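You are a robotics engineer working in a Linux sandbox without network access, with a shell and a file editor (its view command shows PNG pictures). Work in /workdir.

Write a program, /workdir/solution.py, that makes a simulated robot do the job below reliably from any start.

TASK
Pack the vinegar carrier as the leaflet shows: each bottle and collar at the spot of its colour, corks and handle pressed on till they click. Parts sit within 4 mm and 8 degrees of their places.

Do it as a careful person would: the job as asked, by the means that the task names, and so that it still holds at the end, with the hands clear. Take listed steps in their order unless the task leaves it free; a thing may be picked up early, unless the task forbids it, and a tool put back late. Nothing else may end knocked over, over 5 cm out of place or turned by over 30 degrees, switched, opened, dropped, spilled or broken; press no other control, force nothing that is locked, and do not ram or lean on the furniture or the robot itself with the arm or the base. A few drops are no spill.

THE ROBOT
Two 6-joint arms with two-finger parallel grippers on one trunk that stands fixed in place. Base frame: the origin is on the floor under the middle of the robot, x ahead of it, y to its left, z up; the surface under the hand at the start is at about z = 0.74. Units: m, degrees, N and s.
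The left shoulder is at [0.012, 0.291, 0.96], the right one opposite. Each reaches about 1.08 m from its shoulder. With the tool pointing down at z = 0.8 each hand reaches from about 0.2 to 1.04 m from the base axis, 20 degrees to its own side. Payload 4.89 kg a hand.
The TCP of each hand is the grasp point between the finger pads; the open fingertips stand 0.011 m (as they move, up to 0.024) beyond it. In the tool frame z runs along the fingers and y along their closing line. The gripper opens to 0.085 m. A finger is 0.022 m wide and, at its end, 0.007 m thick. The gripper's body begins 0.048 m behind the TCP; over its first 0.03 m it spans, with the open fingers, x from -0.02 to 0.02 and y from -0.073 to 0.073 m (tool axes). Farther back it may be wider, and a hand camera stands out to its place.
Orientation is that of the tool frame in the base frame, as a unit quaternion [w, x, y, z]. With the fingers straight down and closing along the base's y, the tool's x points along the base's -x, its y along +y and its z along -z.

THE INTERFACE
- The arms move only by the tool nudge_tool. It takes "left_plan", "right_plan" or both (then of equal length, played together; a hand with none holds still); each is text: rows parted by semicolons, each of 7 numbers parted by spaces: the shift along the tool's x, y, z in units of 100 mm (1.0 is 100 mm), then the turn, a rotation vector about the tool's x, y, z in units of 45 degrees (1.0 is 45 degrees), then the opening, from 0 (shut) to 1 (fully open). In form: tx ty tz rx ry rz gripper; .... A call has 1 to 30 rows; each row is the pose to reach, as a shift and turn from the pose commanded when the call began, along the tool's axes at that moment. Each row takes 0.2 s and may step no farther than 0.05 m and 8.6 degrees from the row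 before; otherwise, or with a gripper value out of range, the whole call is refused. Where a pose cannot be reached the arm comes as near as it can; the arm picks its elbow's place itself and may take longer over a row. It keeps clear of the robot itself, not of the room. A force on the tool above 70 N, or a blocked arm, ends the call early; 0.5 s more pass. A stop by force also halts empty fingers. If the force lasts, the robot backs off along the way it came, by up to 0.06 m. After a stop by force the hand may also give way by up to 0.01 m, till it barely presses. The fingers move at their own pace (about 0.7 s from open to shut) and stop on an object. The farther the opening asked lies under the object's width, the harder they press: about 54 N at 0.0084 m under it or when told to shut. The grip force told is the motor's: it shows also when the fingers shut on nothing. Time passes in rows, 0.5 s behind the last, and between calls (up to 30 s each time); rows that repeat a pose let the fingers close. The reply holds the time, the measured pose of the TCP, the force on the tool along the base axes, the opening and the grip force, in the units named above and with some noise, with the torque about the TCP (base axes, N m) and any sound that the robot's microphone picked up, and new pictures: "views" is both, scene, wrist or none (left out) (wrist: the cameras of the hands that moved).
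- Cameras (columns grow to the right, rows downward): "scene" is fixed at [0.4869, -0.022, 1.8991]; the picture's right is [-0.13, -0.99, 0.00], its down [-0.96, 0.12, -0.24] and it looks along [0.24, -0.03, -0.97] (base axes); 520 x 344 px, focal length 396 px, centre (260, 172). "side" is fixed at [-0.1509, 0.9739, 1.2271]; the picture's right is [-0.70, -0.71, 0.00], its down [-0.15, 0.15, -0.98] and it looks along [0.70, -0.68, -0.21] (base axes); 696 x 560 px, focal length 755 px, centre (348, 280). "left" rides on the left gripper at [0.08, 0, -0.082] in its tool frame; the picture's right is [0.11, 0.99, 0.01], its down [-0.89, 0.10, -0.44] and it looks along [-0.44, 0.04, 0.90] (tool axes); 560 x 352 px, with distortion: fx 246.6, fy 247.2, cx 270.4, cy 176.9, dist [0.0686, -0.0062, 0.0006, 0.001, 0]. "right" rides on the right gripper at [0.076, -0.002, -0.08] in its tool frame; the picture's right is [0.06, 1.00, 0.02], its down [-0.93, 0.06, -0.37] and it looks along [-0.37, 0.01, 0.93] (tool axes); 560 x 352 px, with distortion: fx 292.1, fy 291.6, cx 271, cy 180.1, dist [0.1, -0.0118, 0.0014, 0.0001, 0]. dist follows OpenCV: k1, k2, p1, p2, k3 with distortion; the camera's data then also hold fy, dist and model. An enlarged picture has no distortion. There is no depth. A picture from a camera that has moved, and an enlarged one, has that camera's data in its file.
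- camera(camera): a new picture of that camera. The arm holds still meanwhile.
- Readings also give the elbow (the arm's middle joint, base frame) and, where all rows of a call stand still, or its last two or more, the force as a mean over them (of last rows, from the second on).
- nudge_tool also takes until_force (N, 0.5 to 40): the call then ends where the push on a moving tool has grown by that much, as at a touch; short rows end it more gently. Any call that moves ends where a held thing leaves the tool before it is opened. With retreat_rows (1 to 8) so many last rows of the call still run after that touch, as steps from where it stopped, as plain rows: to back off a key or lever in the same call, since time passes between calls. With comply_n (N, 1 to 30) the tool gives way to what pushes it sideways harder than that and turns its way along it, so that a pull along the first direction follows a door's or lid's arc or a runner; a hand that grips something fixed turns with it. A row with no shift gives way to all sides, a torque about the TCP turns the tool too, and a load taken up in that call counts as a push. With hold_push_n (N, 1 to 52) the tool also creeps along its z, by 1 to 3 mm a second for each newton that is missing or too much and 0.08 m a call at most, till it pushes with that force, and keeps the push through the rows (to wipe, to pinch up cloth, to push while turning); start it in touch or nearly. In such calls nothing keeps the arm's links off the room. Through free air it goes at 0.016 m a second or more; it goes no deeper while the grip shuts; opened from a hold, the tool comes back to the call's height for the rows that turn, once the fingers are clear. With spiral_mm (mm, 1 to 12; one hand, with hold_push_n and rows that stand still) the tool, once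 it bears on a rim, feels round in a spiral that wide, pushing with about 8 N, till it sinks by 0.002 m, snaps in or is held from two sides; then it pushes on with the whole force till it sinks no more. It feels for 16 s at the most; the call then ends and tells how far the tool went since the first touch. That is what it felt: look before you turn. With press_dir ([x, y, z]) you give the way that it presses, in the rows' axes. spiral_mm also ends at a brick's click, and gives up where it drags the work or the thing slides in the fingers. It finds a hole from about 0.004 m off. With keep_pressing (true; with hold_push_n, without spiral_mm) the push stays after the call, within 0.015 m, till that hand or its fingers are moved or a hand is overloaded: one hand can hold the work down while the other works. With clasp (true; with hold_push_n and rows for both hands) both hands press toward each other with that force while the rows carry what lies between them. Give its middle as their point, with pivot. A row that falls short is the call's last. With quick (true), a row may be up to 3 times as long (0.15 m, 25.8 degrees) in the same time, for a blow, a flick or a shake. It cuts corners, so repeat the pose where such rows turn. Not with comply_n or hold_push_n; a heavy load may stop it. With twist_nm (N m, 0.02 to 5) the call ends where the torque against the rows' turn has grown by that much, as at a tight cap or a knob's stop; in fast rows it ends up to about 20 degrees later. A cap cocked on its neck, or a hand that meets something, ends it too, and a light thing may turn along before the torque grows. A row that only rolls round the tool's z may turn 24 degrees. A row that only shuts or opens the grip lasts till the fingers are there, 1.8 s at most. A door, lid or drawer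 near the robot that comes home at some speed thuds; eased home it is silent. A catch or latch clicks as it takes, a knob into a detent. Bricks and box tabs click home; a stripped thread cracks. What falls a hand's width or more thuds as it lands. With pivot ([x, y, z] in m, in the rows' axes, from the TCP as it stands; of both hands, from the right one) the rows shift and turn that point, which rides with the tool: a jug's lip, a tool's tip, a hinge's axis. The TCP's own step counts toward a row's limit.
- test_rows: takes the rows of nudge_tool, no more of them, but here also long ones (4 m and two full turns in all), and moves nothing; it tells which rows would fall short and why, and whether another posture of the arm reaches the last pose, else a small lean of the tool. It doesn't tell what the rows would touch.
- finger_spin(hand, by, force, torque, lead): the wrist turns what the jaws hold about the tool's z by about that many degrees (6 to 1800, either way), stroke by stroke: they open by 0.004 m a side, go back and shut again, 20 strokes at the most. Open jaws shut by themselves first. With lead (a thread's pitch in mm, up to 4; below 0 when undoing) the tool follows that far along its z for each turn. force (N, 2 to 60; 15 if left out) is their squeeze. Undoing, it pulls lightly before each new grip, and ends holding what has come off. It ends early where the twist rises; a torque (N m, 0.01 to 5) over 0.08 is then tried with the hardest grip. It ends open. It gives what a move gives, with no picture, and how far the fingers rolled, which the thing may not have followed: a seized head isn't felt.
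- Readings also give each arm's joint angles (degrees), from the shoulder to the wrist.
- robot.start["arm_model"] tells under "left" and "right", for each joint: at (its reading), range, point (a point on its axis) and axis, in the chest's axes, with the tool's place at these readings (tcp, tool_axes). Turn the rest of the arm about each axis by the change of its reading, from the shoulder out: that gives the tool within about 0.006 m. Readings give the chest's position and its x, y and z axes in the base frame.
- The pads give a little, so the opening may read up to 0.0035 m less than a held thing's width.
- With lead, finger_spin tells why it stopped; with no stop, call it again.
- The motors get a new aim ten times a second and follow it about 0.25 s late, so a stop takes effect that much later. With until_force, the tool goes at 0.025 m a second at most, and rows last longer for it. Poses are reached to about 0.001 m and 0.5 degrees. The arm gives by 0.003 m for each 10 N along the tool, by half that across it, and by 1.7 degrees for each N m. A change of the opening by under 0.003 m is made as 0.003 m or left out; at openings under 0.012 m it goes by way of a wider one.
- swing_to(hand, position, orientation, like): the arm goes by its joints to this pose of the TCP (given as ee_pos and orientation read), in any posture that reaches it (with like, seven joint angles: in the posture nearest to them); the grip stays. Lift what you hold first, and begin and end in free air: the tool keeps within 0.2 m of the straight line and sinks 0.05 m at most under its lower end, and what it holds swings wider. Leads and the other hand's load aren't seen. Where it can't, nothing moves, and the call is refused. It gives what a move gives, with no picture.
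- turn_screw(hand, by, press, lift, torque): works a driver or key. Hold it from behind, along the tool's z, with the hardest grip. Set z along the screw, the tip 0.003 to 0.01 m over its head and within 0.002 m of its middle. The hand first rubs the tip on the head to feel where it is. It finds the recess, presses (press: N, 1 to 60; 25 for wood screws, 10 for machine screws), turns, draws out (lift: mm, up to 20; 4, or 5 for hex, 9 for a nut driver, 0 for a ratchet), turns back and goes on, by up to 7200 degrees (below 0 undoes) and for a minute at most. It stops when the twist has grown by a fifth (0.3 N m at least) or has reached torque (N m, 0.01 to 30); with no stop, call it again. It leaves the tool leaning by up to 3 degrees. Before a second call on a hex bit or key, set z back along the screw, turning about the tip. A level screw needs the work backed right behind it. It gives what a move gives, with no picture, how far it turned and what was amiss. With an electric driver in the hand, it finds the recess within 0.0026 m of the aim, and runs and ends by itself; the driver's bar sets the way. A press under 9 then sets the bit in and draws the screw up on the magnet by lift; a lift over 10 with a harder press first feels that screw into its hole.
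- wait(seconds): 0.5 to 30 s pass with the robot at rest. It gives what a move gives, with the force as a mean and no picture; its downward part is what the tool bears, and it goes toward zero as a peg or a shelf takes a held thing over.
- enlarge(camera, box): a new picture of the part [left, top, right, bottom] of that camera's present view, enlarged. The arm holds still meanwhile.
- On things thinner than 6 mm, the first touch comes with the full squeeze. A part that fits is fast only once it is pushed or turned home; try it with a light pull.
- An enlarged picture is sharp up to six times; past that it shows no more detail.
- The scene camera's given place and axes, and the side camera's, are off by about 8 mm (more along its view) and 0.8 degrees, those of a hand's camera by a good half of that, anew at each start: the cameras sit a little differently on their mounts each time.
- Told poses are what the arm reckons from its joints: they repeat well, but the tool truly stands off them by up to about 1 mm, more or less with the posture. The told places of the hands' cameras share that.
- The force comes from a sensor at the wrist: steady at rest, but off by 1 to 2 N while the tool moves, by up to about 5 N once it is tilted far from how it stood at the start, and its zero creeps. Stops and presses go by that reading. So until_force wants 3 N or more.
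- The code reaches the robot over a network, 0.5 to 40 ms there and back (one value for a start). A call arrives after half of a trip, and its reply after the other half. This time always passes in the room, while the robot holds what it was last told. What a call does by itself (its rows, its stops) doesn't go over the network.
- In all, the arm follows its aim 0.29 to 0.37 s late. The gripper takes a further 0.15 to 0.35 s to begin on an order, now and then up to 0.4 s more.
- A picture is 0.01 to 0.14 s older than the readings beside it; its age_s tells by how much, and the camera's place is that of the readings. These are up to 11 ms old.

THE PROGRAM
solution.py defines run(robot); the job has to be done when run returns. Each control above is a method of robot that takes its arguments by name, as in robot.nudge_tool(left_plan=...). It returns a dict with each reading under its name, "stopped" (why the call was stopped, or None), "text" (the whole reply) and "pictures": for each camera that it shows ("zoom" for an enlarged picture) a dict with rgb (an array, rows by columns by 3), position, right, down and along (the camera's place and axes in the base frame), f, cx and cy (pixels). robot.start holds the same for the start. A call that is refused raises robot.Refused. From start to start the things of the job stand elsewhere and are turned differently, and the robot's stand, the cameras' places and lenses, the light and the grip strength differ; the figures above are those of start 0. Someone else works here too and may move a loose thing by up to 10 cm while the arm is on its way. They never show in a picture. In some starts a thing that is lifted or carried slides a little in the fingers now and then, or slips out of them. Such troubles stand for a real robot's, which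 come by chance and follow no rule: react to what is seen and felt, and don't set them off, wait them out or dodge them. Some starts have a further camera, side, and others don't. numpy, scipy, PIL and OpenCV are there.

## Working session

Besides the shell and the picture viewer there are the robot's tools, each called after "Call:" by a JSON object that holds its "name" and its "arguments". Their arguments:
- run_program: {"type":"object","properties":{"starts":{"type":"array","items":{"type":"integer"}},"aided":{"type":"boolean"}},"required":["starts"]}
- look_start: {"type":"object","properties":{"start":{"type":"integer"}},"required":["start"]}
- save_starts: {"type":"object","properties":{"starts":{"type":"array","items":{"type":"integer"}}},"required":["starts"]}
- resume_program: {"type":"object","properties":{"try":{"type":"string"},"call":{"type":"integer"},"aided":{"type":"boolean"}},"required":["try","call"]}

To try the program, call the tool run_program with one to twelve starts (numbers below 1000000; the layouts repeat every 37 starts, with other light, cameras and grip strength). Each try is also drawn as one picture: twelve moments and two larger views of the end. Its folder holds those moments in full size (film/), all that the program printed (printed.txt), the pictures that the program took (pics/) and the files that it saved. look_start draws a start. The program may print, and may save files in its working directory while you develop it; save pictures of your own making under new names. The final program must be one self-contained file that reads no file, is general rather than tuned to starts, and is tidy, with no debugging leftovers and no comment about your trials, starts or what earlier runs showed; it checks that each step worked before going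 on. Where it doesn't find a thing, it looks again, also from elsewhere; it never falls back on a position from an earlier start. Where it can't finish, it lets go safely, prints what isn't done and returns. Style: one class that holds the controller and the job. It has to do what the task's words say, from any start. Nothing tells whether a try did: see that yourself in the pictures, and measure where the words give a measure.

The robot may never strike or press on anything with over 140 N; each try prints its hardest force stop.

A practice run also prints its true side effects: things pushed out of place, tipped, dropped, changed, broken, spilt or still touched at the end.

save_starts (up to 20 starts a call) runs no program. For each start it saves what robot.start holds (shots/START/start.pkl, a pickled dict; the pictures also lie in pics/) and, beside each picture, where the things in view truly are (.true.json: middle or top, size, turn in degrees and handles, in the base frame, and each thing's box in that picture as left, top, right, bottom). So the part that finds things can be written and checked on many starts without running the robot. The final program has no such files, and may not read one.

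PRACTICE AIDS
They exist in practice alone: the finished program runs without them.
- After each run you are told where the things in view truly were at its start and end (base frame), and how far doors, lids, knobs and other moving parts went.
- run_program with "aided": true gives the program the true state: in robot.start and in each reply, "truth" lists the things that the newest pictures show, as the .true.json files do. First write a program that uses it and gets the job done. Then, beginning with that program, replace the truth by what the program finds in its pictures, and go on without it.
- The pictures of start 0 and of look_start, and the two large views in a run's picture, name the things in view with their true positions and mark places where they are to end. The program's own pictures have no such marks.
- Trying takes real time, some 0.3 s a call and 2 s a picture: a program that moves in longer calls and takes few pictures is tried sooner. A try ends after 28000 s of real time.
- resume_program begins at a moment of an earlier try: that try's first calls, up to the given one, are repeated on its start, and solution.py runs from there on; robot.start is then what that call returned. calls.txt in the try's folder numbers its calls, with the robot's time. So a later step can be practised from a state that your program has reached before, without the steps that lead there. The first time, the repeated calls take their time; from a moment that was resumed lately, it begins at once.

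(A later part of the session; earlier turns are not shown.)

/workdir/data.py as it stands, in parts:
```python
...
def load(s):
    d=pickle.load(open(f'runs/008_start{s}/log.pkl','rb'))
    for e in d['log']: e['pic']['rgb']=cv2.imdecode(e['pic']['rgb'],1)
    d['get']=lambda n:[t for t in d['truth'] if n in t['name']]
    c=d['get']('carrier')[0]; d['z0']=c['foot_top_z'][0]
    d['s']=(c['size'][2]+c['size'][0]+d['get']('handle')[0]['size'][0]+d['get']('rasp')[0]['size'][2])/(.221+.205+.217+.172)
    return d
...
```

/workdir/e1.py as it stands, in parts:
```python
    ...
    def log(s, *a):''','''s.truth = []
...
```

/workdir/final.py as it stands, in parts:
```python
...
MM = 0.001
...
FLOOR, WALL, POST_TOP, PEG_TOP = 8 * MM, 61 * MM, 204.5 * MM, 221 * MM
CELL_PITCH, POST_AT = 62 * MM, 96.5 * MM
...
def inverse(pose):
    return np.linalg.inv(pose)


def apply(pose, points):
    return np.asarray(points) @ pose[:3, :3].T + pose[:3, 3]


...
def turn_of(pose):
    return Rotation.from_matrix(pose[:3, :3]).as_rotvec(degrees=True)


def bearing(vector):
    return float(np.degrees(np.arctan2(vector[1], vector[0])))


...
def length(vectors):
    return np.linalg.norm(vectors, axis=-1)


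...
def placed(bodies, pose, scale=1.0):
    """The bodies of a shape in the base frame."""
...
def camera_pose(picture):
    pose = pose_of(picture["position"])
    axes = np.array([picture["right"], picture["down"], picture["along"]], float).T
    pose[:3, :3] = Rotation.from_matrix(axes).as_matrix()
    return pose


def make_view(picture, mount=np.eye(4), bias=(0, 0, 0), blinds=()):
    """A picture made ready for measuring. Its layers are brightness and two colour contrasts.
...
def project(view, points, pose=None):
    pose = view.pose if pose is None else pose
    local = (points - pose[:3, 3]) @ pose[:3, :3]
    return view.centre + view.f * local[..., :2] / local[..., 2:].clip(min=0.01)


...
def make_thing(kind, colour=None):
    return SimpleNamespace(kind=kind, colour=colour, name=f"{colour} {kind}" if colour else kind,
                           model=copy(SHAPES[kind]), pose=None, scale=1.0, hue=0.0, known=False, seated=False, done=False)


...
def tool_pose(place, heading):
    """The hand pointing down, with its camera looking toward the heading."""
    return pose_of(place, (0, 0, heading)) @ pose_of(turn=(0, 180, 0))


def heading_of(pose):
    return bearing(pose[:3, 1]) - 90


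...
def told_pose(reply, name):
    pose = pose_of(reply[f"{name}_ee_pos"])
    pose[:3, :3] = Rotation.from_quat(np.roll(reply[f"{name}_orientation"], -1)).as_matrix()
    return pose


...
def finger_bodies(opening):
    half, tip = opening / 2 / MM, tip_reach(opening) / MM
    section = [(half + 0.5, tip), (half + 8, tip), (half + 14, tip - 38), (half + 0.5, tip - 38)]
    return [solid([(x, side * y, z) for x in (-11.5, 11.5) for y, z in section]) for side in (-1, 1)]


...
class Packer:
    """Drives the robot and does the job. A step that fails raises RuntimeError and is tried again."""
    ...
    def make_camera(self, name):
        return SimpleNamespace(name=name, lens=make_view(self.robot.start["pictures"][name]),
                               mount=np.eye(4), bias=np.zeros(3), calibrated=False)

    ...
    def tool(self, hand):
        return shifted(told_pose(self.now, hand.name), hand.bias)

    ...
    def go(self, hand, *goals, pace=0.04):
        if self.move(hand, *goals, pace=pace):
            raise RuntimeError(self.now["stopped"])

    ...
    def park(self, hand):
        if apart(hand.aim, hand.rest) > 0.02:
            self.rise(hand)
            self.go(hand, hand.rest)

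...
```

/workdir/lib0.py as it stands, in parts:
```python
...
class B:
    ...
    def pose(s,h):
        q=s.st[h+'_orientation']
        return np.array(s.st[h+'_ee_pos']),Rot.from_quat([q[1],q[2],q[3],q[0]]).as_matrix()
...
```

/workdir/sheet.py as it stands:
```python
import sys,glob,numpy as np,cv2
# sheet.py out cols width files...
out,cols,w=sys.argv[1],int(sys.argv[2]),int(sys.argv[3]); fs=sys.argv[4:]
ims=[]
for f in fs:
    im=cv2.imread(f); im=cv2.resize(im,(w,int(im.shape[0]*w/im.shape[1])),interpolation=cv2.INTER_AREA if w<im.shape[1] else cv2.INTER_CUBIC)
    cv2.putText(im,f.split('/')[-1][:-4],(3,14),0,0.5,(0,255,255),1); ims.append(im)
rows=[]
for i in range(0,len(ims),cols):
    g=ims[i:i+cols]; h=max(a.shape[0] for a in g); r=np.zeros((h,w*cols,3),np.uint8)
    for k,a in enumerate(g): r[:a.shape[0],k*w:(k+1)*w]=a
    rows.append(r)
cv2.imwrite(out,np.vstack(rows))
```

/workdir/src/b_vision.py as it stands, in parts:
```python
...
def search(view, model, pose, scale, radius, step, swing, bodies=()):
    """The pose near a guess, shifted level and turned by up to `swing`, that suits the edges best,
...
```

```bash
cd /workdir && python3 sheet.py v/a.png 3 500 runs/012_start12/g02* runs/012_start12/g05* runs/012_start12/g06* runs/013_start2/g04* runs/013_start2/g11* runs/014_start10/g07* runs/011_start12/m112* runs/011_start12/m128* runs/011_start12/m192*
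```

```text
(no output)
```

View /workdir/v/a.png

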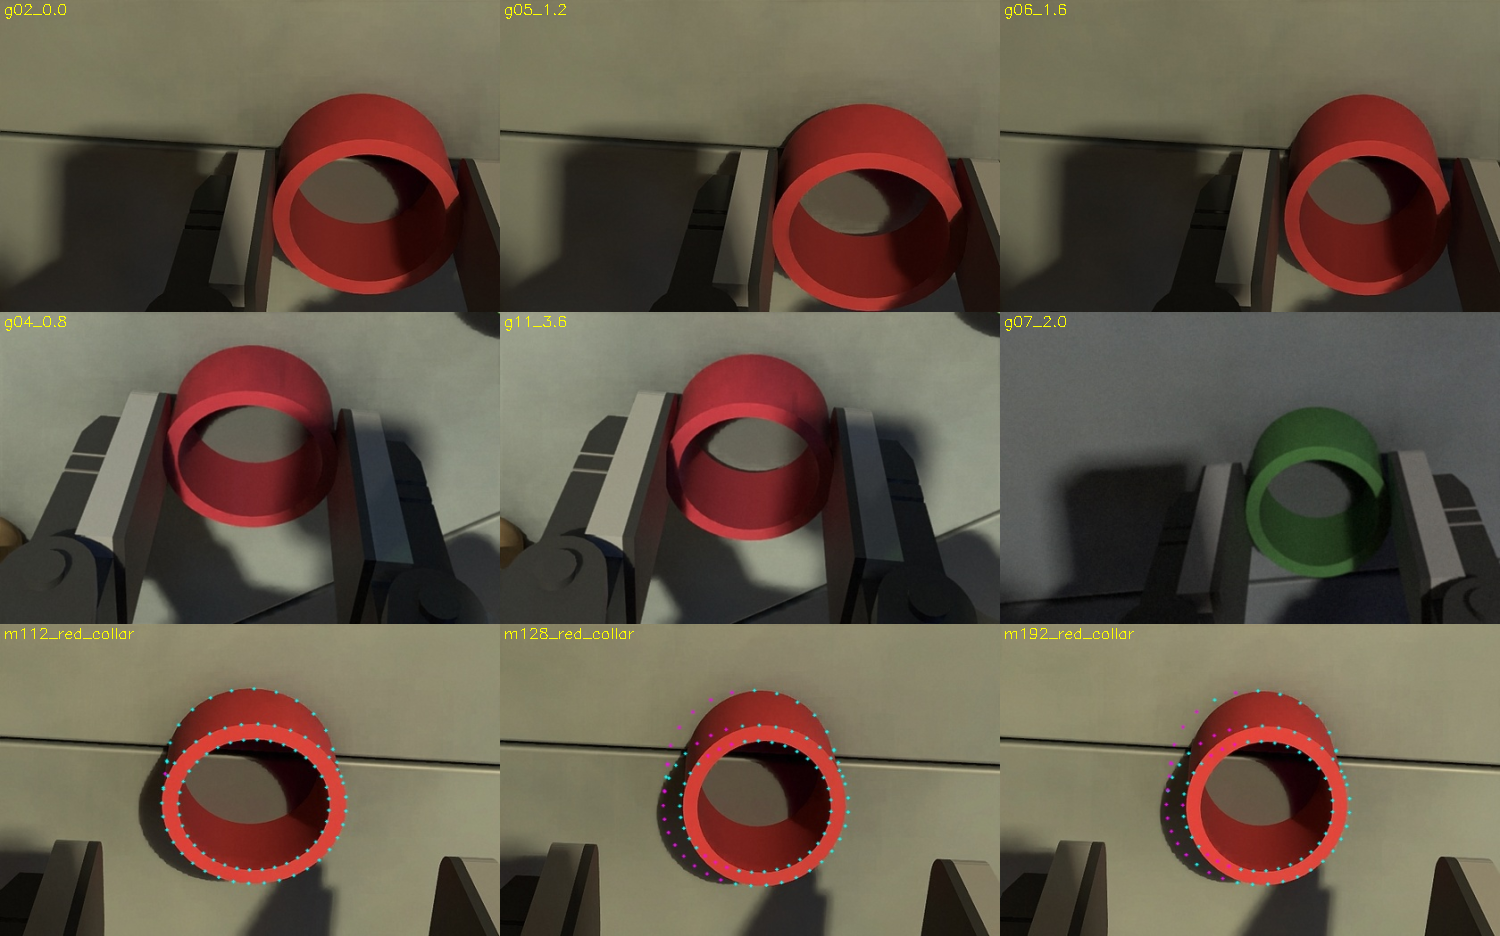

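```bash
cd /workdir && cat > lg.sh <<'EOF'
#!/bin/sh
# lg.sh run from to
awk -v a=$2 -v b=$3 '$1>=a && $1<=b' /workdir/runs/$1/log.txt | sed 's/^ *//; s/ off \[[^]]*\] \[[^]]*\]//; s/stopped in row/row/; s/(left hand)//; s/(right hand)//; s/{.until_force.: /uf/; s/\[ */[/g; s/,//g; s/move //; s/measure /M /' | tr -s ' ' | cut -d' ' -f1,3- | cut -c1-150
EOF
grep -E '==|!!|calib' runs/011_start11/log.txt | cut -c1-200 | head -16; ./lg.sh 011_start11 127 146
```

```text
 30  37.9 calib left sup 0.89 scale 0.9475 [-1.1 -0.3  7.1] [0.3 0.1 0.5] table 0.7358 [0. 0. 0.] [ -7.2 -13.7  -4.2] 1 ('yellow', 'green', 'red') err [-1.  -0.5  0.5] tilt 0 yaw -0.1
 30  37.9 == bring carrier
 61  89.2 calib right sup 0.87 scale 0.9454 [-8.  -3.5  3.8] [-0.2  0.6  0.1] table 0.7358 [ 0.   0.  -0.3] [ -7.2 -13.7  -4.2] 1 ('yellow', 'green', 'red') err [-0.  -0.8  0.3] tilt 0 yaw -0.1
 61  89.2 == pack yellow bottle
 80 121.7 == pack green bottle
 98 147.6 == pack red bottle
116 176.0 == pack red collar
151 227.8 !!  the red collar stopped 26 mm over its place
152 229.0 == pack red collar
155 231.0 !!  the red collar sits askew in the fingers
156 232.3 == pack red collar
166 241.3 !!  the red collar stopped 28 mm over its place
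174 253.7 == pack red collar
207 300.4 == pack green collar
233 334.1 == pack yellow collar
294 421.9 !!  the yellow collar does not go on
127 r 3 [843.3 -170.1 763.1] F [-0.7 0.3 0.7] op 35.7/35.2 g 0 
128 r 3 [843.3 -170.1 763.4] F [-0.7 0.4 1.2] op 29.6/28.8 g 3 
129 r 7 [843.6 -169.4 1035.5] F [-0.6 -0.4 0.1] op 29.6/28.8 g 3 
130 r 8 [579.2 11.8 1035.9] F [0.0 -0.4 0.3] op 29.6/28.8 g 4 
131 grip red collar sup 0.91 sh 0.91 [-1.4 -0.4 20.7] d [-1.5 -0.4 0.7] [0.1 -0.3 -0. ] err [1.3 -1.2 -0.8] tilt 0
132 M right red bottle True sup 0.95 sh 0.75 [579.2 11.8 743.4] d [-0.4 0.1] err [-0.8 -0.2 0.7] tilt 0
133 r 2 [578.5 13.4 969.3] F [0.3 0.2 0.5] op 29.6/28.8 g 4 
134 M right red bottle True sup 0.88 sh 0.50 [580. 11.7 743.4] d [0.7 -0.1] err [-0. -0.3 0.7] tilt 0
135 grip red collar sup 0.95 sh 0.91 [-1.6 -0.6 21.3] d [-0.3 -0.1 0.6] [0.1 -0.2 0. ] err [1.8 -0.9 -1. ] tilt 0
136 r 4 [578.8 12.9 939.1] F [0.0 0.1 0.5] op 29.6/28.8 g 3 
137 r 10 [578.6 13. 932.7] F [0.5 0.3 1.1] op 29.6/28.8 g 3 uf4} row 9 : touch 
138 r 2 [577.7 13.2 939.8] F [0.2 -0.5 0.0] op 29.6/28.8 g 4 
139 r 10 [577.7 12.9 932.6] F [0.5 -0.3 0.6] op 29.6/28.8 g 3 uf4} row 9 : touch 
140 r 2 [579.2 10.7 939.2] F [0.0 0.0 -0.5] op 29.6/28.8 g 3 
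141 r 10 [579.6 10.9 932.1] F [0.1 -0.8 1.0] op 29.6/28.8 g 4 uf4} row 9 : touch 
142 r 2 [578.9 14.1 939.1] F [0.1 0.2 -0.1] op 29.6/28.8 g 3 
143 r 10 [578.9 14.2 932.4] F [-0.1 0.5 0.6] op 29.6/28.8 g 3 uf4} row 9 : touch 
144 r 2 [579.7 13.1 939.2] F [-0.4 0.9 0.8] op 29.6/28.8 g 3 
145 r 10 [579.9 13.2 931.6] F [-0.1 0.0 0.6] op 29.6/28.8 g 4 uf4} row 10 : touch 
146 r 2 [577.4 11.6 938.7] F [0.4 0.2 0.4] op 29.6/28.8 g 3 
```

```bash
cd /workdir && ./lg.sh 011_start11 117 126; cat > st.py <<'EOF'
import re,sys,glob,pickle,numpy as np
np.set_printoptions(precision=1,suppress=True,linewidth=200)
vec=lambda s:np.array(s.split(),float)
for d in sorted(glob.glob(f'runs/{sys.argv[1]}_start*'),key=lambda d:int(d.split('start')[1])):
    L=open(d+'/log.txt').read().splitlines(); V={v['call']:v for v in pickle.load(open(d+'/log.pkl','rb'))['views']}
    R={}; cur=''
    for l in L:
        if '== pack' in l: cur=l.split()[-1]
        m=re.search(r'err \[([^]]*)\]',l)
        if not m or cur not in('collar','cork') : continue
        v=V[int(l.split()[0])]
        if v['cam']!='right': continue
        e=vec(m[1])@v['tool'][:3,:3]
        if np.abs(e).max()>4: continue
        h=v['tool'][2,3]-v['table']
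        k='held' if ' grip ' in l else ('b' if 'bottle' in l else 't')+('far' if h>.295 else 'near')
        R.setdefault(k,[]).append(e[:2])
    c=[re.search(r'scale \S+ (\[[^]]*\] \[[^]]*\])',l)[1] for l in L if 'calib right' in l]
    print(d[9:],' '.join('%s%s'%(k,np.mean(R[k],0)) for k in('tfar','tnear','held','bfar','bnear') if k in R),c[-1:])
EOF
python3 st.py 011
```

```text
117 l 14 [320.2 499.7 1120.9] F [0.3 -0.6 -0.4] op 39.7/39.6 g 0 
118 r 15 [847. -164.7 1035.5] F [-0.1 -0.3 0.2] op 47.3/47.2 g 0 
119 M right red collar True sup 0.99 sh 1.00 [842.7 -169.5 735.8] d [-5.2 -2.6] err [-0.3 -0.5 0.4] tilt 0
121 r 1 [841.7 -168. 1035.6] F [0.4 0.7 0.6] op 47.3/47.2 g 0 
122 r 6 [842.2 -169. 799.4] F [0.0 0.4 0.4] op 47.3/47.2 g 0 
123 M right red collar True sup 0.99 sh 1.00 [843.3 -170. 735.8] d [0.6 -0.5] err [0.3 -1. 0.4] tilt 0
124 r 1 [843.1 -170.1 781. ] F [-0.2 -0.2 0.3] op 47.3/47.2 g 0 
125 r 5 [843.3 -170.1 763.1] F [-0.6 0.4 0.9] op 47.3/47.2 g 0 uf6} 
126 r 3 [843.3 -170.1 763.1] F [-0.7 0.3 0.7] op 29.9/29.6 g 2 
start1 tfar[ 0.  -0.1] tnear[ 0.1 -0.1] held[-0.8  0.1] bfar[-0.1 -0.2] bnear[-0.6 -0.1] ['[ 0.6 -0.1  1.5] [-0.2  0.   0. ]']
start2 tfar[ 0.2 -0.1] tnear[-0.4 -0.6] ['[ 1.3 -0.1  8.5] [ 0.7  0.1 -0.2]']
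start3 tfar[-0.5 -0.1] tnear[-0.9 -0.2] held[-0.9 -0.1] bfar[-0.4 -0.2] bnear[-0.6 -0.3] ['[ 2.1 -2.5  0.1] [0.2 0.2 0.1]']
start4 tfar[ 0.4 -0.1] tnear[ 0.1 -0.3] held[-0.6  0.7] bfar[0.4 0.6] bnear[0.  0.5] ['[ 2.7  1.6 12. ] [ 0.2 -0.1  0.3]']
start5 tfar[-1.6 -0.7] held[-2.3  0. ] ['[ 1.5 -2.4  7.1] [-0.2  0.1  0.3]']
start6 tfar[-0.9  0.4] tnear[-0.8  0.9] held[-1.7  0.3] bfar[-0.8  0.2] bnear[-0.9  0.1] ['[-4.   2.3  4.8] [0.3 0.4 0.2]']
start7 tfar[ 0.3 -0.3] tnear[ 0.  -0.5] held[-0.4 -0.4] bfar[ 0.8 -0.3] bnear[ 0.4 -0.3] ['[-0.8  4.9 -1.9] [ 0.  -0.2  0.6]']
start8 tfar[-0.6  0.2] tnear[-0.4  0.5] held[-1.1  0. ] bfar[-0.5 -0.1] bnear[-0.7 -0.3] ['[-0.8 -0.1 -1.1] [-0.1 -0.2 -0.3]']
start9 tfar[-0.2  0.6] tnear[-0.3  0.5] held[-0.7  0.1] bfar[0.2 0.3] bnear[-0.3 -0.3] ['[-1.6  2.2  1.8] [-0.2  0.1 -0.2]']
start10 tfar[ 0.7 -0.8] tnear[ 0.6 -1.1] held[-0.4  0.3] bfar[0.5 0.1] bnear[-0.2 -0.1] ['[-1.7  0.7 -6.8] [-0.4  0.2 -0.1]']
start11 tfar[ 0.6 -0.9] tnear[-0.2 -1.4] held[-0.8  0.1] bfar[ 0.4 -0.4] bnear[-0.1 -0.5] ['[-8.  -3.5  3.8] [-0.2  0.6  0.1]']
start12 tfar[ 0.5 -0.5] tnear[ 0.2 -1.2] ['[-5.5 -1.2 -3.9] [ 0.6 -0.1  0.4]']
```

```bash
cd /workdir && ./lg.sh 011_start7 280 300; ./lg.sh 011_start3 257 268;  python3 sheet.py v/a.png 3 500 runs/011_start7/m29[0-7]*
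```

```text
281 r 1 [847.8 -183.2 1037.5] F [-1.2 0.0 0.3] op 41.5/41.6 g 0 
282 r 6 [847.6 -183.3 802.9] F [-0.9 -0.5 0.3] op 41.5/41.6 g 0 
283 ** moved oak handle [860. -157. 745.] by 54 tilt 0
283 M right handle True sup 1.00 sh 0.69 [855.6 -200.3 736.8] d [0.4 11. ] err [-4.4 -43.3 0.3] tilt 0 yaw -0.7
284 r 6 [847.7 -183.2 1037.3] F [-0.7 -0.5 0.2] op 41.5/41.6 g 0 
285 r 1 [848.5 -172.7 1036.8] F [-1.1 -0.8 1.3] op 41.5/41.6 g 0 
286 ** moved oak handle [860. -152. 745.] by 5 tilt 0
286 M right handle True sup 0.56 sh 1.00 [868. -179.7 736.8] d [12.5 20.6] err [8. -27.7 0.3] tilt 0 yaw -0.2
288 r 1 [857. -140.1 1036.5] F [-1.0 -0.4 -0.2] op 41.5/41.6 g 0 
289 r 6 [857. -140.5 802.6] F [-1.0 -0.2 0.4] op 41.5/41.6 g 0 
290 M right handle True sup 0.71 sh 0.72 [865.5 -170.2 736.8] d [0.4 -1.5] err [5.5 -18.2 0.3] tilt 0 yaw -0.2
291 r 1 [857.6 -142.9 783.1] F [-0.7 0.0 0.3] op 41.5/41.6 g 0 
292 r 5 [857.8 -143. 764.2] F [-0.8 -0.7 0.3] op 41.5/41.6 g 0 uf6} 
293 r 3 [857.7 -143.1 764.3] F [-0.7 -1.0 0.4] op 25.5/0.0 g 45 
294 r 7 [858.8 -142.4 1036.1] F [-0.4 -0.2 -1.2] op 25.5/0.0 g 45 
295 r 20 [647.6 -89.4 1037.6] F [-0.7 0.0 -0.8] op 25.5/0.0 g 44 
296 ** moved oak handle [649. -79. 1018.] by 353 tilt 0
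296 grip handle sup 0.63 sh 0.52 [-27.9 -0.1 19.3] d [0.3 -0.1 0.3] [0. -0.6 0. ] err [3.6 17.1 0.3] tilt 0 yaw -0.6
297 M right carrier True sup 0.71 sh 0.68 [558.7 -15.1 736.8] d [0.4 0.7] err [-0.3 0.9 0.7] tilt 0 yaw 0.2
298 r 6 [554.8 -42. 1037.7] F [-0.8 0.1 -0.8] op 25.5/0.0 g 45 
299 r 4 [554.2 -41.6 1005.3] F [-0.6 -0.5 -0.2] op 25.5/0.0 g 45 
300 r 10 [554.3 -41.6 999.7] F [0.0 -1.0 1.0] op 25.5/0.0 g 45 uf4} row 9 : touch 
257 M right handle True sup 1.00 sh 1.00 [817.5 -123.1 744.7] d [-0.2 -0.9] err [0.5 -0.1 0.2] tilt 0 yaw 0.2
259 r 1 [807.6 -157.2 1043.7] F [-0.3 -0.1 -0.6] op 41.3/41.4 g 0 
260 r 6 [807.4 -156.5 810. ] F [0.2 -0.2 -0.1] op 41.3/41.4 g 0 
261 ** moved oak handle [801. -89. 753.] by 38 tilt 0
261 M right handle False sup 0.34 sh 0.72 [813.3 -125.3 744.7] d [-4.2 -2.2] err [12.3 -36.3 0.2] tilt 0 yaw -0.9
262 r 6 [807.4 -157. 1043.6] F [-0.2 -0.1 -0.5] op 41.3/41.4 g 0 
263 r 1 [807.1 -156.9 1044.1] F [-0.6 -0.7 -0.2] op 41.3/41.4 g 0 
264 ** moved oak handle [788. -62. 753.] by 30 tilt 0
264 M right handle False sup 0.25 sh 1.00 [816.7 -101.6 744.7] d [-0.8 21.5] err [28.7 -39.6 0.2] tilt 0 yaw -0.3
266 M right handle True sup 0.86 sh 1.00 [787.8 -61.8 744.7] d [0.1 -0.1] err [-0.2 0.2 0.2] tilt 0 yaw -0.3
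267 r 2 [777.3 -95.2 1044.3] F [-0.1 -0.6 0.2] op 41.3/41.4 g 0 
268 r 6 [778.3 -94.9 811. ] F [-0.5 -0.5 -0.3] op 41.3/41.4 g 0 
```

```bash
cd /workdir && grep -E '!!' runs/011_start1/log.txt | head -1;  grep -E '!!' runs/011_start9/log.txt | cut -c1-40; ./lg.sh 011_start1 222 240;  ./lg.sh 011_start9 40 48
```

```text
235 337.8 !!  the cork could not be reached
289 383.3 !!  the cork could not be reac
339 441.1 !!  stopped in row 2 (right ha
347 447.3 !!  stopped in row 2 (right ha
353 452.9 !!  stopped in row 6 (right ha
361 459.4 !!  stopped in row 2 (right ha
369 465.6 !!  stopped in row 2 (right ha
375 471.0 !!  stopped in row 6 (right ha
222 M left cork False sup 0.00 sh 0.00 [993.8 -7.5 745.9] d [0. 0.] err [8.8 2.5 -0.4] tilt 0
224 l 21 [320.8 499.8 1120. ] F [0.5 -0.2 -0.6] op 45.6/45.4 g 0 
226 M scene cork True sup 0.78 sh 1.00 [994. -7.4 745.9] d [-2.7 -1.8] err [9. 2.6 -0.4] tilt 0
227 l 21 [980.6 -4.6 1044.5] F [0.3 0.3 -1.1] op 45.6/45.4 g 0 
228 M left cork False sup 0.00 sh 0.00 [994. -7.4 745.9] d [0. 0.] err [9. 2.6 -0.4] tilt 0
230 l 21 [320.4 499.3 1118.7] F [0.6 -0.5 0.4] op 45.6/45.4 g 0 
232 M scene cork True sup 0.82 sh 1.00 [993.9 -7.5 745.9] d [-2.8 -2.1] err [8.9 2.5 -0.4] tilt 0
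233 l 21 [982.2 -3.5 1045.7] F [0.4 -0.4 -1.7] op 45.6/45.4 g 0 
234 M left cork False sup 0.00 sh 0.00 [993.9 -7.5 745.9] d [0. 0.] err [8.9 2.5 -0.4] tilt 0
235 !! the cork could not be reached
235 == pack cork
236 l 21 [320.6 501.2 1118.4] F [0.9 0.5 0.2] op 45.6/45.4 g 0 
238 M scene cork True sup 0.82 sh 1.00 [994. -7.1 745.9] d [-2.8 -1.7] err [9. 2.9 -0.4] tilt 0
239 l 21 [981.8 -2.9 1043.8] F [0.5 -0.5 -2.2] op 45.6/45.4 g 0 
240 M left cork False sup 0.00 sh 0.00 [994. -7.1 745.9] d [0. 0.] err [9. 2.9 -0.4] tilt 0
40 l 10 [633.2 -57. 972. ] F [0.6 0.6 -3.5] op 11.6/0.0 g 62 
41 l 1 [633.6 -57. 962.3] F [0.4 1.1 -3.1] op 11.6/0.0 g 63 
42 l 10 [633.9 -57.5 937. ] F [-0.2 0.3 -0.7] op 11.6/0.0 g 63 uf4} row 9 : touch 
43 l 1 [634.1 -56.4 971.7] F [0.4 0.7 -3.5] op 11.6/0.0 g 62 
44 l 3 [634. -56.5 971.8] F [0.4 0.8 -3.6] op 11.6/0.0 g 63 
44 == bring carrier
45 l 2 [634.1 -57. 1036. ] F [0.3 0.9 -0.4] op 28.0/27.7 g 0 
46 l 5 [829.1 -69.3 1037.2] F [-0.3 0.3 0.2] op 28.0/27.7 g 0 
47 ** moved bottle carrier [668. -3. 842.] by 212 tilt 0
47 M left carrier False sup 0.05 sh 0.68 [883.6 12.5 736.2] d [4.5 1.6] err [215.6 15.5 1.7] tilt 0 yaw 11.6
```

```bash
cd /workdir && ./lg.sh 011_start9 266 273; ./lg.sh 011_start9 333 340; grep -c . runs/011_start9/log.txt; grep leaflet runs/011_start[19]/log.txt | cut -c1-150| head -4; python3 sheet.py v/a.png 3 500 runs/011_start1/m222* runs/011_start1/m226* runs/011_start1/m004* runs/011_start9/m33[5-9]* runs/011_start9/m26[7-9]* runs/011_start9/m27[0-3]*
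```

```text
266 r 15 [758.2 -59.6 1035.8] F [-0.1 -0.1 0.1] op 44.8/45.1 g 0 
267 M right cork False sup 0.37 sh 1.00 [757.3 -68.2 736.2] d [-2. -7.4] err [-2.7 1.8 0.8] tilt 0
269 M right cork False sup 0.33 sh 1.00 [774.4 -77. 736.2] d [0.6 -0.1] err [14.4 -7. 0.8] tilt 0
270 r 15 [319.9 -419.4 1118.2] F [0.4 0.1 -0.2] op 44.8/45.1 g 0 
272 M scene cork False sup 0.26 sh 1.00 [856.9 -236.1 736.2] d [0.4 1.7] err [96.9 -166.1 0.8] tilt 0
273 M scene cork True sup 0.64 sh 1.00 [759.4 -61. 736.2] d [4.2 -0.7] err [-0.6 9. 0.8] tilt 0
333 r 4 [601.1 -99.9 1036.2] F [0.3 0.2 -0.5] op 45.2/45.1 g 0 
334 M right cork True sup 0.86 sh 1.00 [600.6 -101. 736.2] d [1.1 -0.6] err [-0.4 0. 0.8] tilt 0
336 r 1 [601.2 -100.7 1036.4] F [0.0 0.3 -0.3] op 45.2/45.1 g 0 
337 r 6 [610.4 -96.8 845.5] F [8.9 3.5 66.4] op 44.8/45.1 g 0 
338 M right cork True sup 0.97 sh 1.00 [600.9 -100.6 736.2] d [0.3 0.4] err [-0.1 0.4 0.8] tilt 0
339 r 2 [611.3 -96.1 844.7] F [9.1 4.7 47.2] op 45.2/45.1 g 0 row 2 : the force on the tool passed its limit at 104 N (the readings are from after the
339 !! row 2 : the force on the tool passed its limit at 104 N (the readings are from after the stop); the commanded pose is now the measured one
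339 == pack cork
340 r 5 [614.2 -95.4 1035.5] F [0.3 -0.3 -1.0] op 44.8/45.1 g 0 
368
runs/011_start1/log.txt:  4   4.9 measure scene leaflet True sup 1.00 sh 0.89 [1072.3 -276.8  740. ] d [11.4 -0.4] 
runs/011_start9/log.txt:  4   5.1 measure scene leaflet True sup 0.95 sh 0.77 [1047.5 -246.9  740. ] d [19.8 -9.6] 
```

View /workdir/v/a.png

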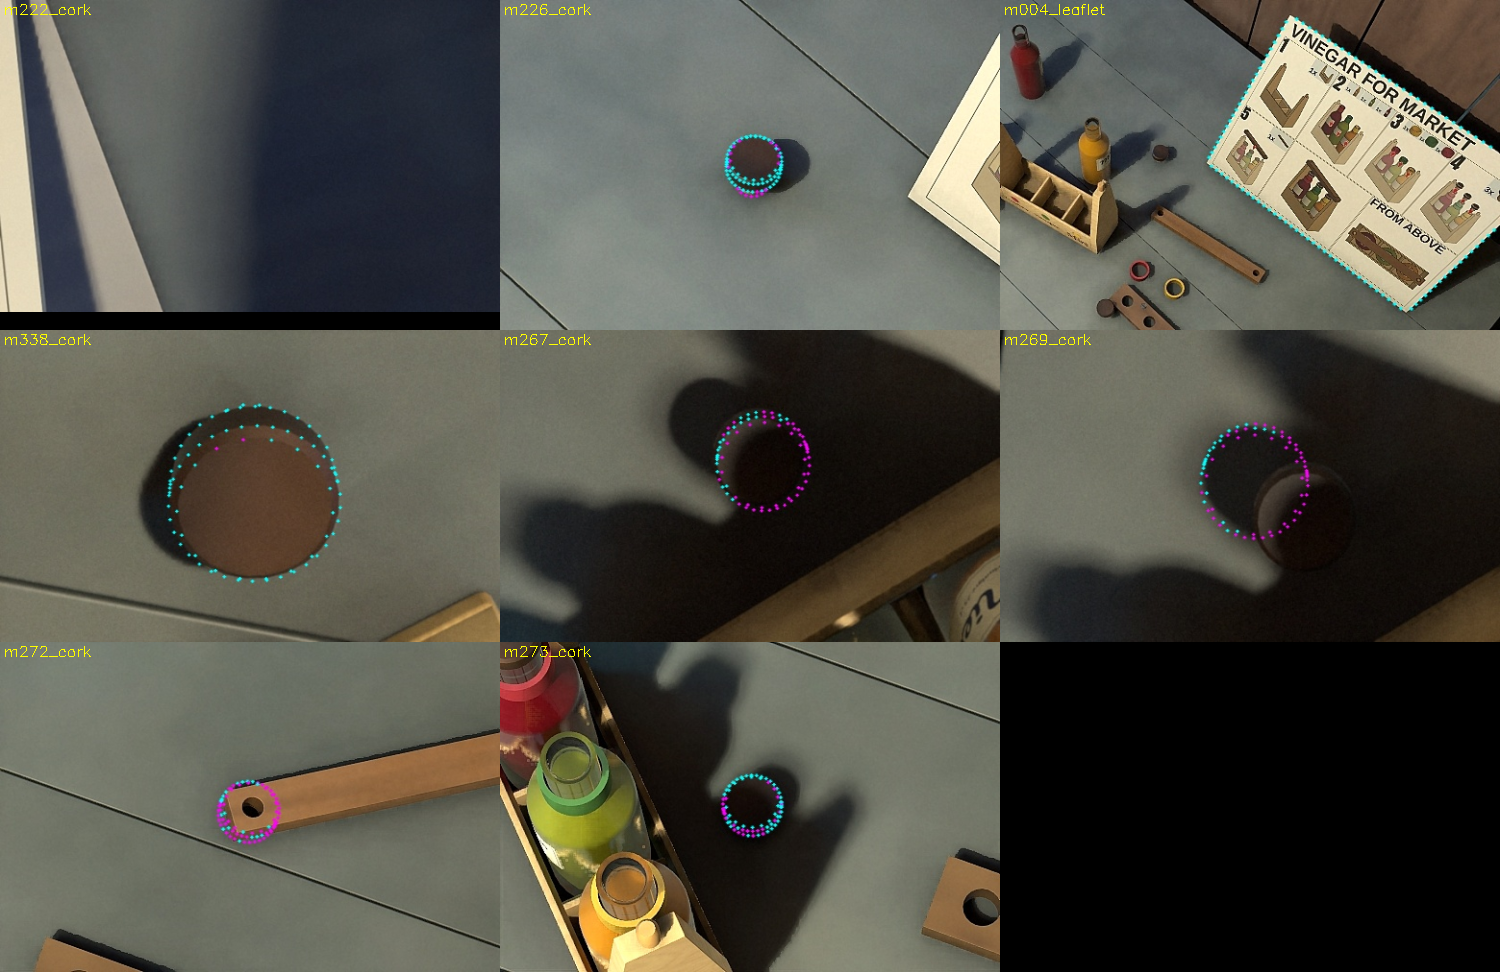

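View /workdir/runs/011_start9/film.png

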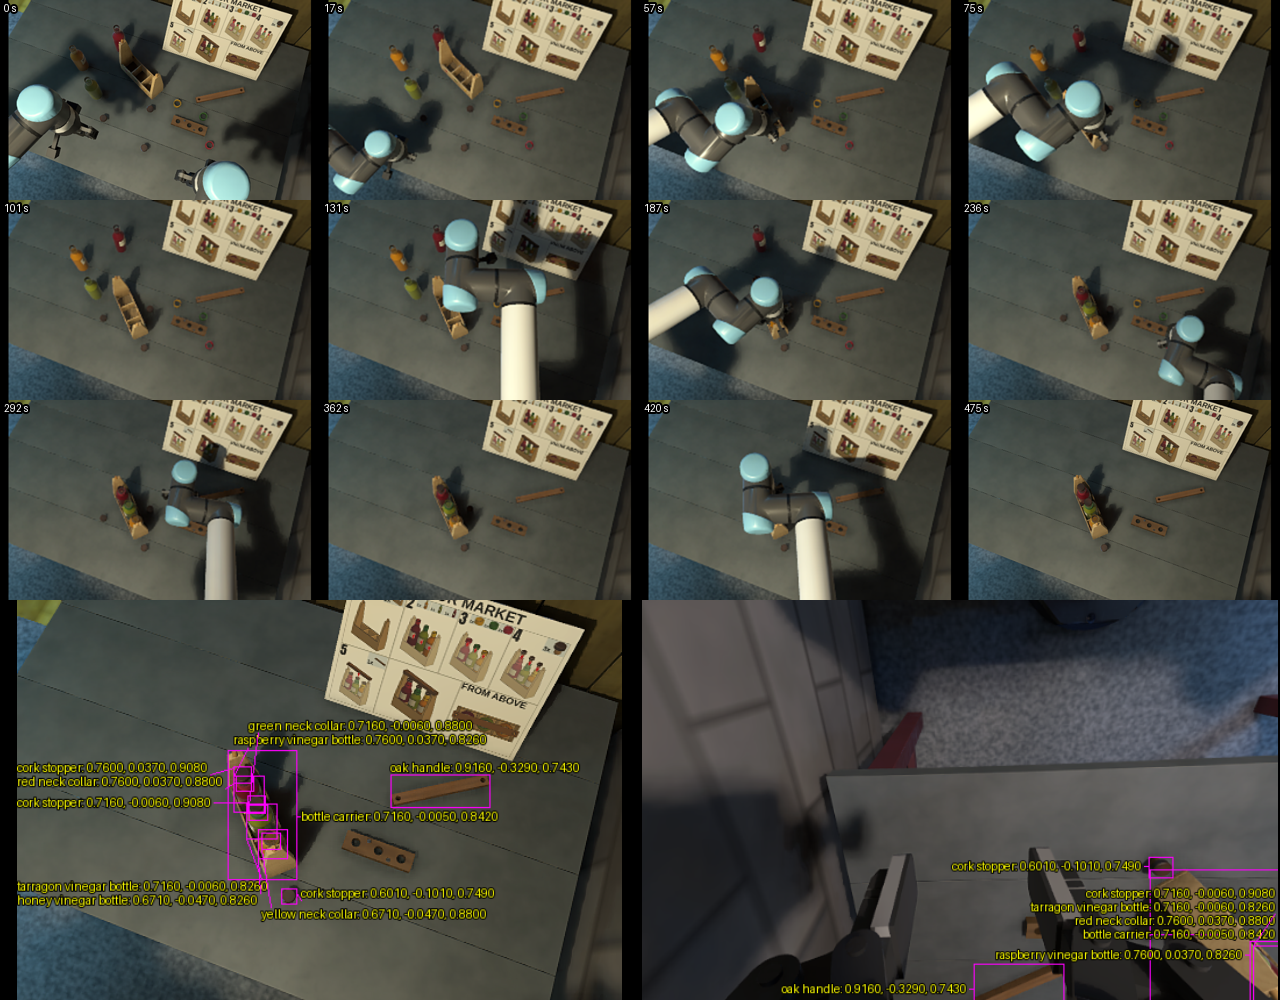

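```bash
cd /workdir && cat > rp.py <<'EOF'
"""offline replay helpers"""
import pickle,glob,re
exec(open('/workdir/final.py').read())
np.set_printoptions(precision=2,suppress=True,linewidth=200)
def runs(tag): return sorted(glob.glob(f'/workdir/runs/{tag}_start*'),key=lambda d:int(d.split('start')[1]))
def load(d):
    if '/' not in d: d='/workdir/runs/'+d
    D=pickle.load(open(d+'/log.pkl','rb')); D['V']={v['call']:v for v in D['views']}; D['M']={m['call']:m for m in D['moves']}; D['L']=open(d+'/log.txt').read().splitlines(); return D
def view_of(v):
    p=dict(v['pic']); p['rgb']=cv2.imdecode(p['rgb'],1)
    return make_view(p,v['mount'],v['bias'],[] if v['tool'] is None else placed(finger_bodies(v['opening']),v['tool']))
def things_of(v):
    T=[]
    for n,p,s,k,se in v['things']:
        t=make_thing(n.split()[-1], n.split()[0] if ' ' in n else None); t.pose,t.scale,t.known,t.seated=p,s,k,se; T.append(t)
    return T
EOF
python3 - <<'EOF'
from rp import *
D=load('011_start9'); v=D['V'][338]; T=things_of(v); c=T[1]
print('heading',heading_of(v['tool']),'rig',(inverse(v['tool'])@view_of(v).pose)[:3,3]*1000)
for e in(-1,1): print(apply(inverse(v['tool'])@c.pose,np.array([[e*POST_AT,0,PEG_TOP],[e*.1025,.0139,POST_TOP],[e*.1025,-.0139,POST_TOP]])*c.scale)*1000)
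print(turn_of(v['tool']@inverse(D['M'][337]['goal'])))
for s in range(20):
    st=pickle.load(open(f'shots/{s}/start.pkl','rb'))
    print(s,[((inverse(told_pose(st,h))@camera_pose(st['pictures'][h]))[:3,3]*1000).round() for h in('left','right')],end=' ')
EOF
ls runs/011_start9/film
```

```text
heading 15.020838324102328 rig [ 80.22  -0.49 -81.02]
[[ -51.03   20.28 -100.29]
 [ -37.92   28.87  -85.26]
 [ -51.03    5.32  -84.54]]
[[-213.65  111.35  -82.99]
 [-210.66  125.6   -66.88]
 [-223.77  102.05  -66.17]]
[ 2.61 -4.86 -0.04]
0 [array([ 80.,  -1., -81.]), array([ 75.,  -2., -80.])] 1 [array([ 76.,   0., -78.]), array([ 82.,   1., -83.])] 2 [array([ 80.,   2., -76.]), array([ 79.,  -3., -79.])] 3 [array([ 78.,   0., -75.]), array([ 75.,  -2., -77.])] 4 [array([ 83.,  -1., -77.]), array([ 79.,   3., -82.])] 5 [array([ 75.,  -4., -76.]), array([ 76.,   0., -81.])] 6 [array([ 80.,   1., -77.]), array([ 83.,   5., -79.])] 7 [array([ 78.,  -2., -79.]), array([ 82.,  -5., -81.])] 8 [array([ 85.,   3., -77.]), array([ 78.,   5., -79.])] 9 [array([ 81.,   5., -77.]), array([ 83.,   1., -82.])] 10 [array([ 80.,  -6., -80.]), array([ 80.,   4., -81.])] 11 [array([ 81.,  -4., -78.]), array([ 83.,  -1., -82.])] 12 [array([ 79.,   2., -76.]), array([ 75.,  -5., -80.])] 13 [array([ 85.,   1., -79.]), array([ 75.,   5., -80.])] 14 [array([ 81.,   2., -79.]), array([ 82.,  -2., -77.])] 15 [array([ 78.,   4., -81.]), array([ 75.,   5., -77.])] 16 [array([ 85.,   1., -81.]), array([ 80.,   6., -76.])] 17 [array([ 85.,  -3., -80.]), array([ 77.,   5., -76.])] 18 [array([ 85.,  -6., -79.]), array([ 80.,   4., -83.])] 19 [array([ 79.,   3., -76.]), array([ 76.,   2., -77.])] 00_0s.png
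01_17s.png
02_57s.png
03_75s.png
04_101s.png
05_131s.png
06_187s.png
07_236s.png
08_292s.png
09_362s.png
10_420s.png
11_475s.png
```

```bash
cd /workdir && cat > x2_tail.py <<'EOF'

def run(robot):
    p = Packer(robot); h = p.hands[0]; p.park(p.hands[1])
    side = p.make_camera('side'); eye = side.lens.pose[:3,3]
    P = np.array([0.42,0.45,eye[2]-0.11]); b = bearing(P-eye)
    h.opening=0.046
    for k,hd in enumerate((b+90,b)):
        p.go(h, tool_pose(P, hd)); T=p.tool(h)
        px = project(side.lens, apply(T,[(0,0,.04),(0,0,-.27)])); m=px.mean(0); hh=abs(px[0,1]-px[1,1])/2
        pic = robot.enlarge(camera='side', box=[int(m[0]-hh*.9),int(m[1]-hh),int(m[0]+hh*.9),int(m[1]+hh)])['pictures']['zoom']
        v = make_view(pic); im=(255*(v.rgb/255)**0.55).astype(np.uint8)
        for a in range(-120,121,20):
            for z in range(-260,41,20):
                q=project(v,apply(T,np.array((a,0,z) if k==0 else (0,a,z))*MM)); cv2.circle(im,(int(q[0]),int(q[1])),2 if a%100==0 and z%100==0 else 1,(255,0,0),-1)
        cv2.imwrite('h%d.png'%k, im[...,::-1])
EOF
cat final.py x2_tail.py > solution.py
```

```text
(no output)
```

Call:
{"name": "run_program", "arguments": {"starts": [0], "aided": true}}

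```text
start 0: the program crashed; ended at 5 s after 3 calls; force stops 0; side effects: none; picture: runs/015_start0/film.png
truly, at the start (base frame, m): bottle carrier middle [0.762, 0.083, 0.854], turned 50.0 degrees; raspberry vinegar bottle middle [1.021, 0.445, 0.829], turned -74.0 degrees; red neck collar middle [0.805, -0.19, 0.748], turned -112.0 degrees; tarragon vinegar bottle middle [0.851, 0.377, 0.829], turned 68.0 degrees; green neck collar middle [0.853, -0.049, 0.748], turned 139.0 degrees; honey vinegar bottle middle [1.052, 0.337, 0.829], turned -119.0 degrees; yellow neck collar middle [0.695, -0.288, 0.748], turned -61.0 degrees; cork stopper middle [0.739, -0.052, 0.754], turned 53.0 degrees; cork stopper middle [0.811, -0.369, 0.754], turned 8.0 degrees; cork stopper middle [0.647, -0.024, 0.754], turned 75.0 degrees; oak handle middle [0.912, -0.123, 0.748], turned 78.0 degrees
truly, at the end (base frame, m): bottle carrier middle [0.762, 0.083, 0.854], turned 50.0 degrees; raspberry vinegar bottle middle [1.021, 0.445, 0.829], turned -74.0 degrees; red neck collar middle [0.805, -0.19, 0.748], turned -112.0 degrees; tarragon vinegar bottle middle [0.851, 0.377, 0.829], turned 68.0 degrees; green neck collar middle [0.853, -0.049, 0.748], turned 139.0 degrees; honey vinegar bottle middle [1.052, 0.337, 0.829], turned -119.0 degrees; yellow neck collar middle [0.695, -0.288, 0.748], turned -61.0 degrees; cork stopper middle [0.739, -0.052, 0.754], turned 53.0 degrees; cork stopper middle [0.811, -0.369, 0.754], turned 8.0 degrees; cork stopper middle [0.647, -0.024, 0.754], turned 75.0 degrees; oak handle middle [0.912, -0.123, 0.748], turned 78.0 degrees
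Traceback (most recent call last):
  File "solution.py", line 1445, in run
    pic = robot.enlarge(camera='side', box=[int(m[0]-hh*.9),int(m[1]-hh),int(m[0]+hh*.9),int(m[1]+hh)])['pictures']['zoom']
          ~~~~~~~~~~~~~^^^^^^^^^^^^^^^^^^^^^^^^^^^^^^^^^^^^^^^^^^^^^^^^^^^^^^^^^^^^^^^^^^^^^^^^^^^^^^^^
Refused: -52 is not a number from 0 to 560
```

```bash
cd /workdir && python3 sheet.py v/a.png 2 700 runs/015_start0/h?.png
```

```text
[ WARN:0@0.007] global loadsave.cpp:275 findDecoder imread_('runs/015_start0/h?.png'): can't open/read file: check file path/integrity
Traceback (most recent call last):
  File "/workdir/sheet.py", line 6, in <module>
    im=cv2.imread(f); im=cv2.resize(im,(w,int(im.shape[0]*w/im.shape[1])),interpolation=cv2.INTER_AREA if w<im.shape[1] else cv2.INTER_CUBIC)
                                              ^^^^^^^^
AttributeError: 'NoneType' object has no attribute 'shape'
```

```bash
cd /workdir && sed -i 's/P = np.array(\[0.42,0.45,eye\[2\]-0.11\])/P = np.array([0.55,0.2,1.05])/; s/int(m\[1\]-hh)/max(0,int(m[1]-hh))/' x2_tail.py && cat final.py x2_tail.py > solution.py
```

```text
(no output)
```

Call:
{"name": "run_program", "arguments": {"starts": [0], "aided": true}}

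```text
start 0: the program ran to its end; ended at 7 s after 5 calls; force stops 0; side effects: none; picture: runs/016_start0/film.png
truly, at the start (base frame, m): bottle carrier middle [0.762, 0.083, 0.854], turned 50.0 degrees; raspberry vinegar bottle middle [1.021, 0.445, 0.829], turned -74.0 degrees; red neck collar middle [0.805, -0.19, 0.748], turned -112.0 degrees; tarragon vinegar bottle middle [0.851, 0.377, 0.829], turned 68.0 degrees; green neck collar middle [0.853, -0.049, 0.748], turned 139.0 degrees; honey vinegar bottle middle [1.052, 0.337, 0.829], turned -119.0 degrees; yellow neck collar middle [0.695, -0.288, 0.748], turned -61.0 degrees; cork stopper middle [0.739, -0.052, 0.754], turned 53.0 degrees; cork stopper middle [0.811, -0.369, 0.754], turned 8.0 degrees; cork stopper middle [0.647, -0.024, 0.754], turned 75.0 degrees; oak handle middle [0.912, -0.123, 0.748], turned 78.0 degrees
truly, at the end (base frame, m): bottle carrier middle [0.762, 0.083, 0.854], turned 50.0 degrees; raspberry vinegar bottle middle [1.021, 0.445, 0.829], turned -74.0 degrees; red neck collar middle [0.805, -0.19, 0.748], turned -112.0 degrees; tarragon vinegar bottle middle [0.851, 0.377, 0.829], turned 68.0 degrees; green neck collar middle [0.853, -0.049, 0.748], turned 139.0 degrees; honey vinegar bottle middle [1.052, 0.337, 0.829], turned -119.0 degrees; yellow neck collar middle [0.695, -0.288, 0.748], turned -61.0 degrees; cork stopper middle [0.739, -0.052, 0.754], turned 53.0 degrees; cork stopper middle [0.811, -0.369, 0.754], turned 8.0 degrees; cork stopper middle [0.647, -0.024, 0.754], turned 75.0 degrees; oak handle middle [0.912, -0.123, 0.748], turned 78.0 degrees
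```

```bash
cd /workdir && python3 sheet.py v/a.png 2 700 runs/016_start0/h?.png
```

```text
(no output)
```

View /workdir/v/a.png

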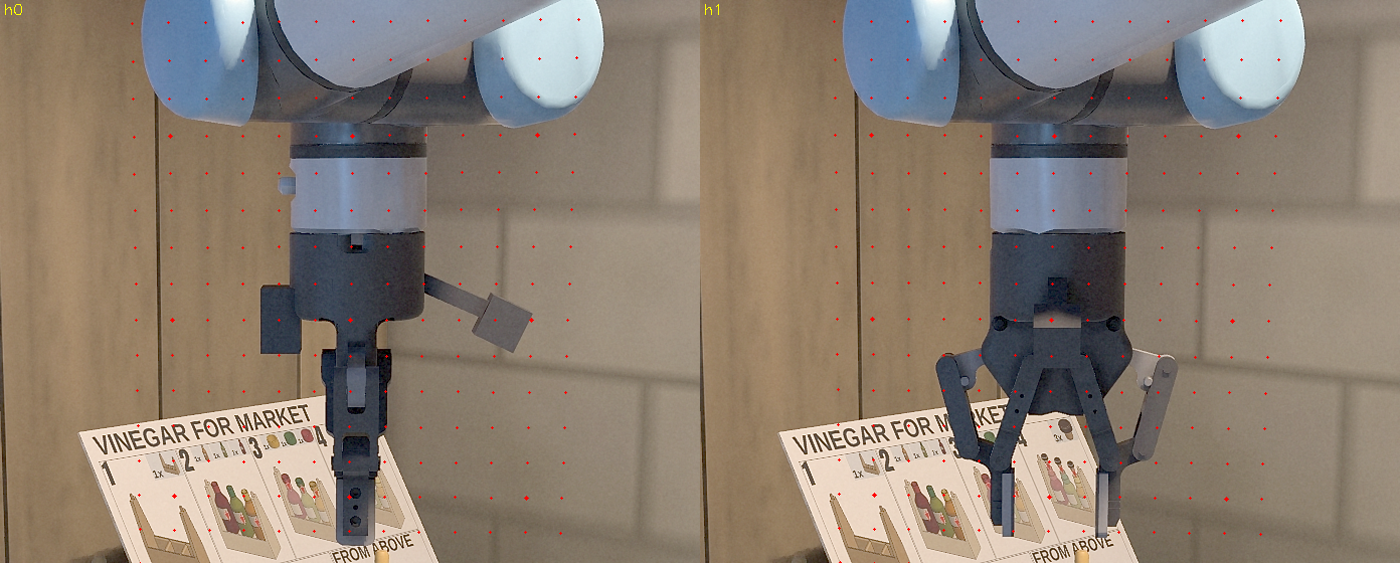

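```bash
cd /workdir && python3 - <<'EOF'
from rp import *
D=load('011_start9'); w=view_of(D['V'][267]); print(w.rgb.shape)
for n,(x,y) in dict(cork=(305,160),shadow=(360,190),shadow2=(200,300),table=(60,60)).items():
    p=w.rgb[y-10:y+10,x-10:x+10].reshape(-1,3).astype(float); print(n,p.mean(0),p.std(0))
a=(255*(w.rgb/120.).clip(0,1)**0.5).astype(np.uint8); b=cv2.GaussianBlur(w.rgb.astype(np.float32),(0,0),2); b=(255*(b/60).clip(0,1)**.7).astype(np.uint8)
cv2.imwrite('v/a.png',np.hstack([a,b])[...,::-1])
import collections
S=collections.defaultdict(list)
for d in runs('011'):
    for l in open(d+'/log.txt'):
        m=re.search(r'measure (\w+) (?:\w+ )?(\w+) (True|False) sup (\S+) sh (\S+).*err \[([^]]*)\]',l)
        if m and length(np.array(m[6].split(),float)[:2])<(4 if m[1]!='scene' else 30) and float(m[5])>.2: S[m[1]=='scene',m[2]].append(float(m[4]))
for k in sorted(S): print(k,len(S[k]),np.percentile(S[k],[0,3,10,50]))
EOF
```

```text
(350, 560, 3)
cork [12.65  6.02  3.15] [1.71 1.68 1.56]
shadow [12.82  9.54  6.93] [1.76 1.88 1.66]
shadow2 [16.51 12.04  8.41] [1.95 1.85 1.85]
table [85.29 85.86 75.72] [1.9  1.79 1.9 ]
(False, 'bottle') 224 [0.28 0.68 0.8  0.9 ]
(False, 'carrier') 86 [0.6  0.71 0.73 0.85]
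(False, 'collar') 131 [0.43 0.64 0.68 0.98]
(False, 'cork') 89 [0.37 0.41 0.54 0.88]
(False, 'handle') 21 [0.72 0.73 0.76 0.99]
(True, 'bottle') 23 [0.8  0.83 0.84 0.89]
(True, 'carrier') 13 [0.84 0.84 0.85 0.88]
(True, 'collar') 36 [0.88 0.91 0.95 0.98]
(True, 'cork') 64 [0.52 0.61 0.75 0.81]
(True, 'handle') 11 [0.95 0.96 0.98 1.  ]
```

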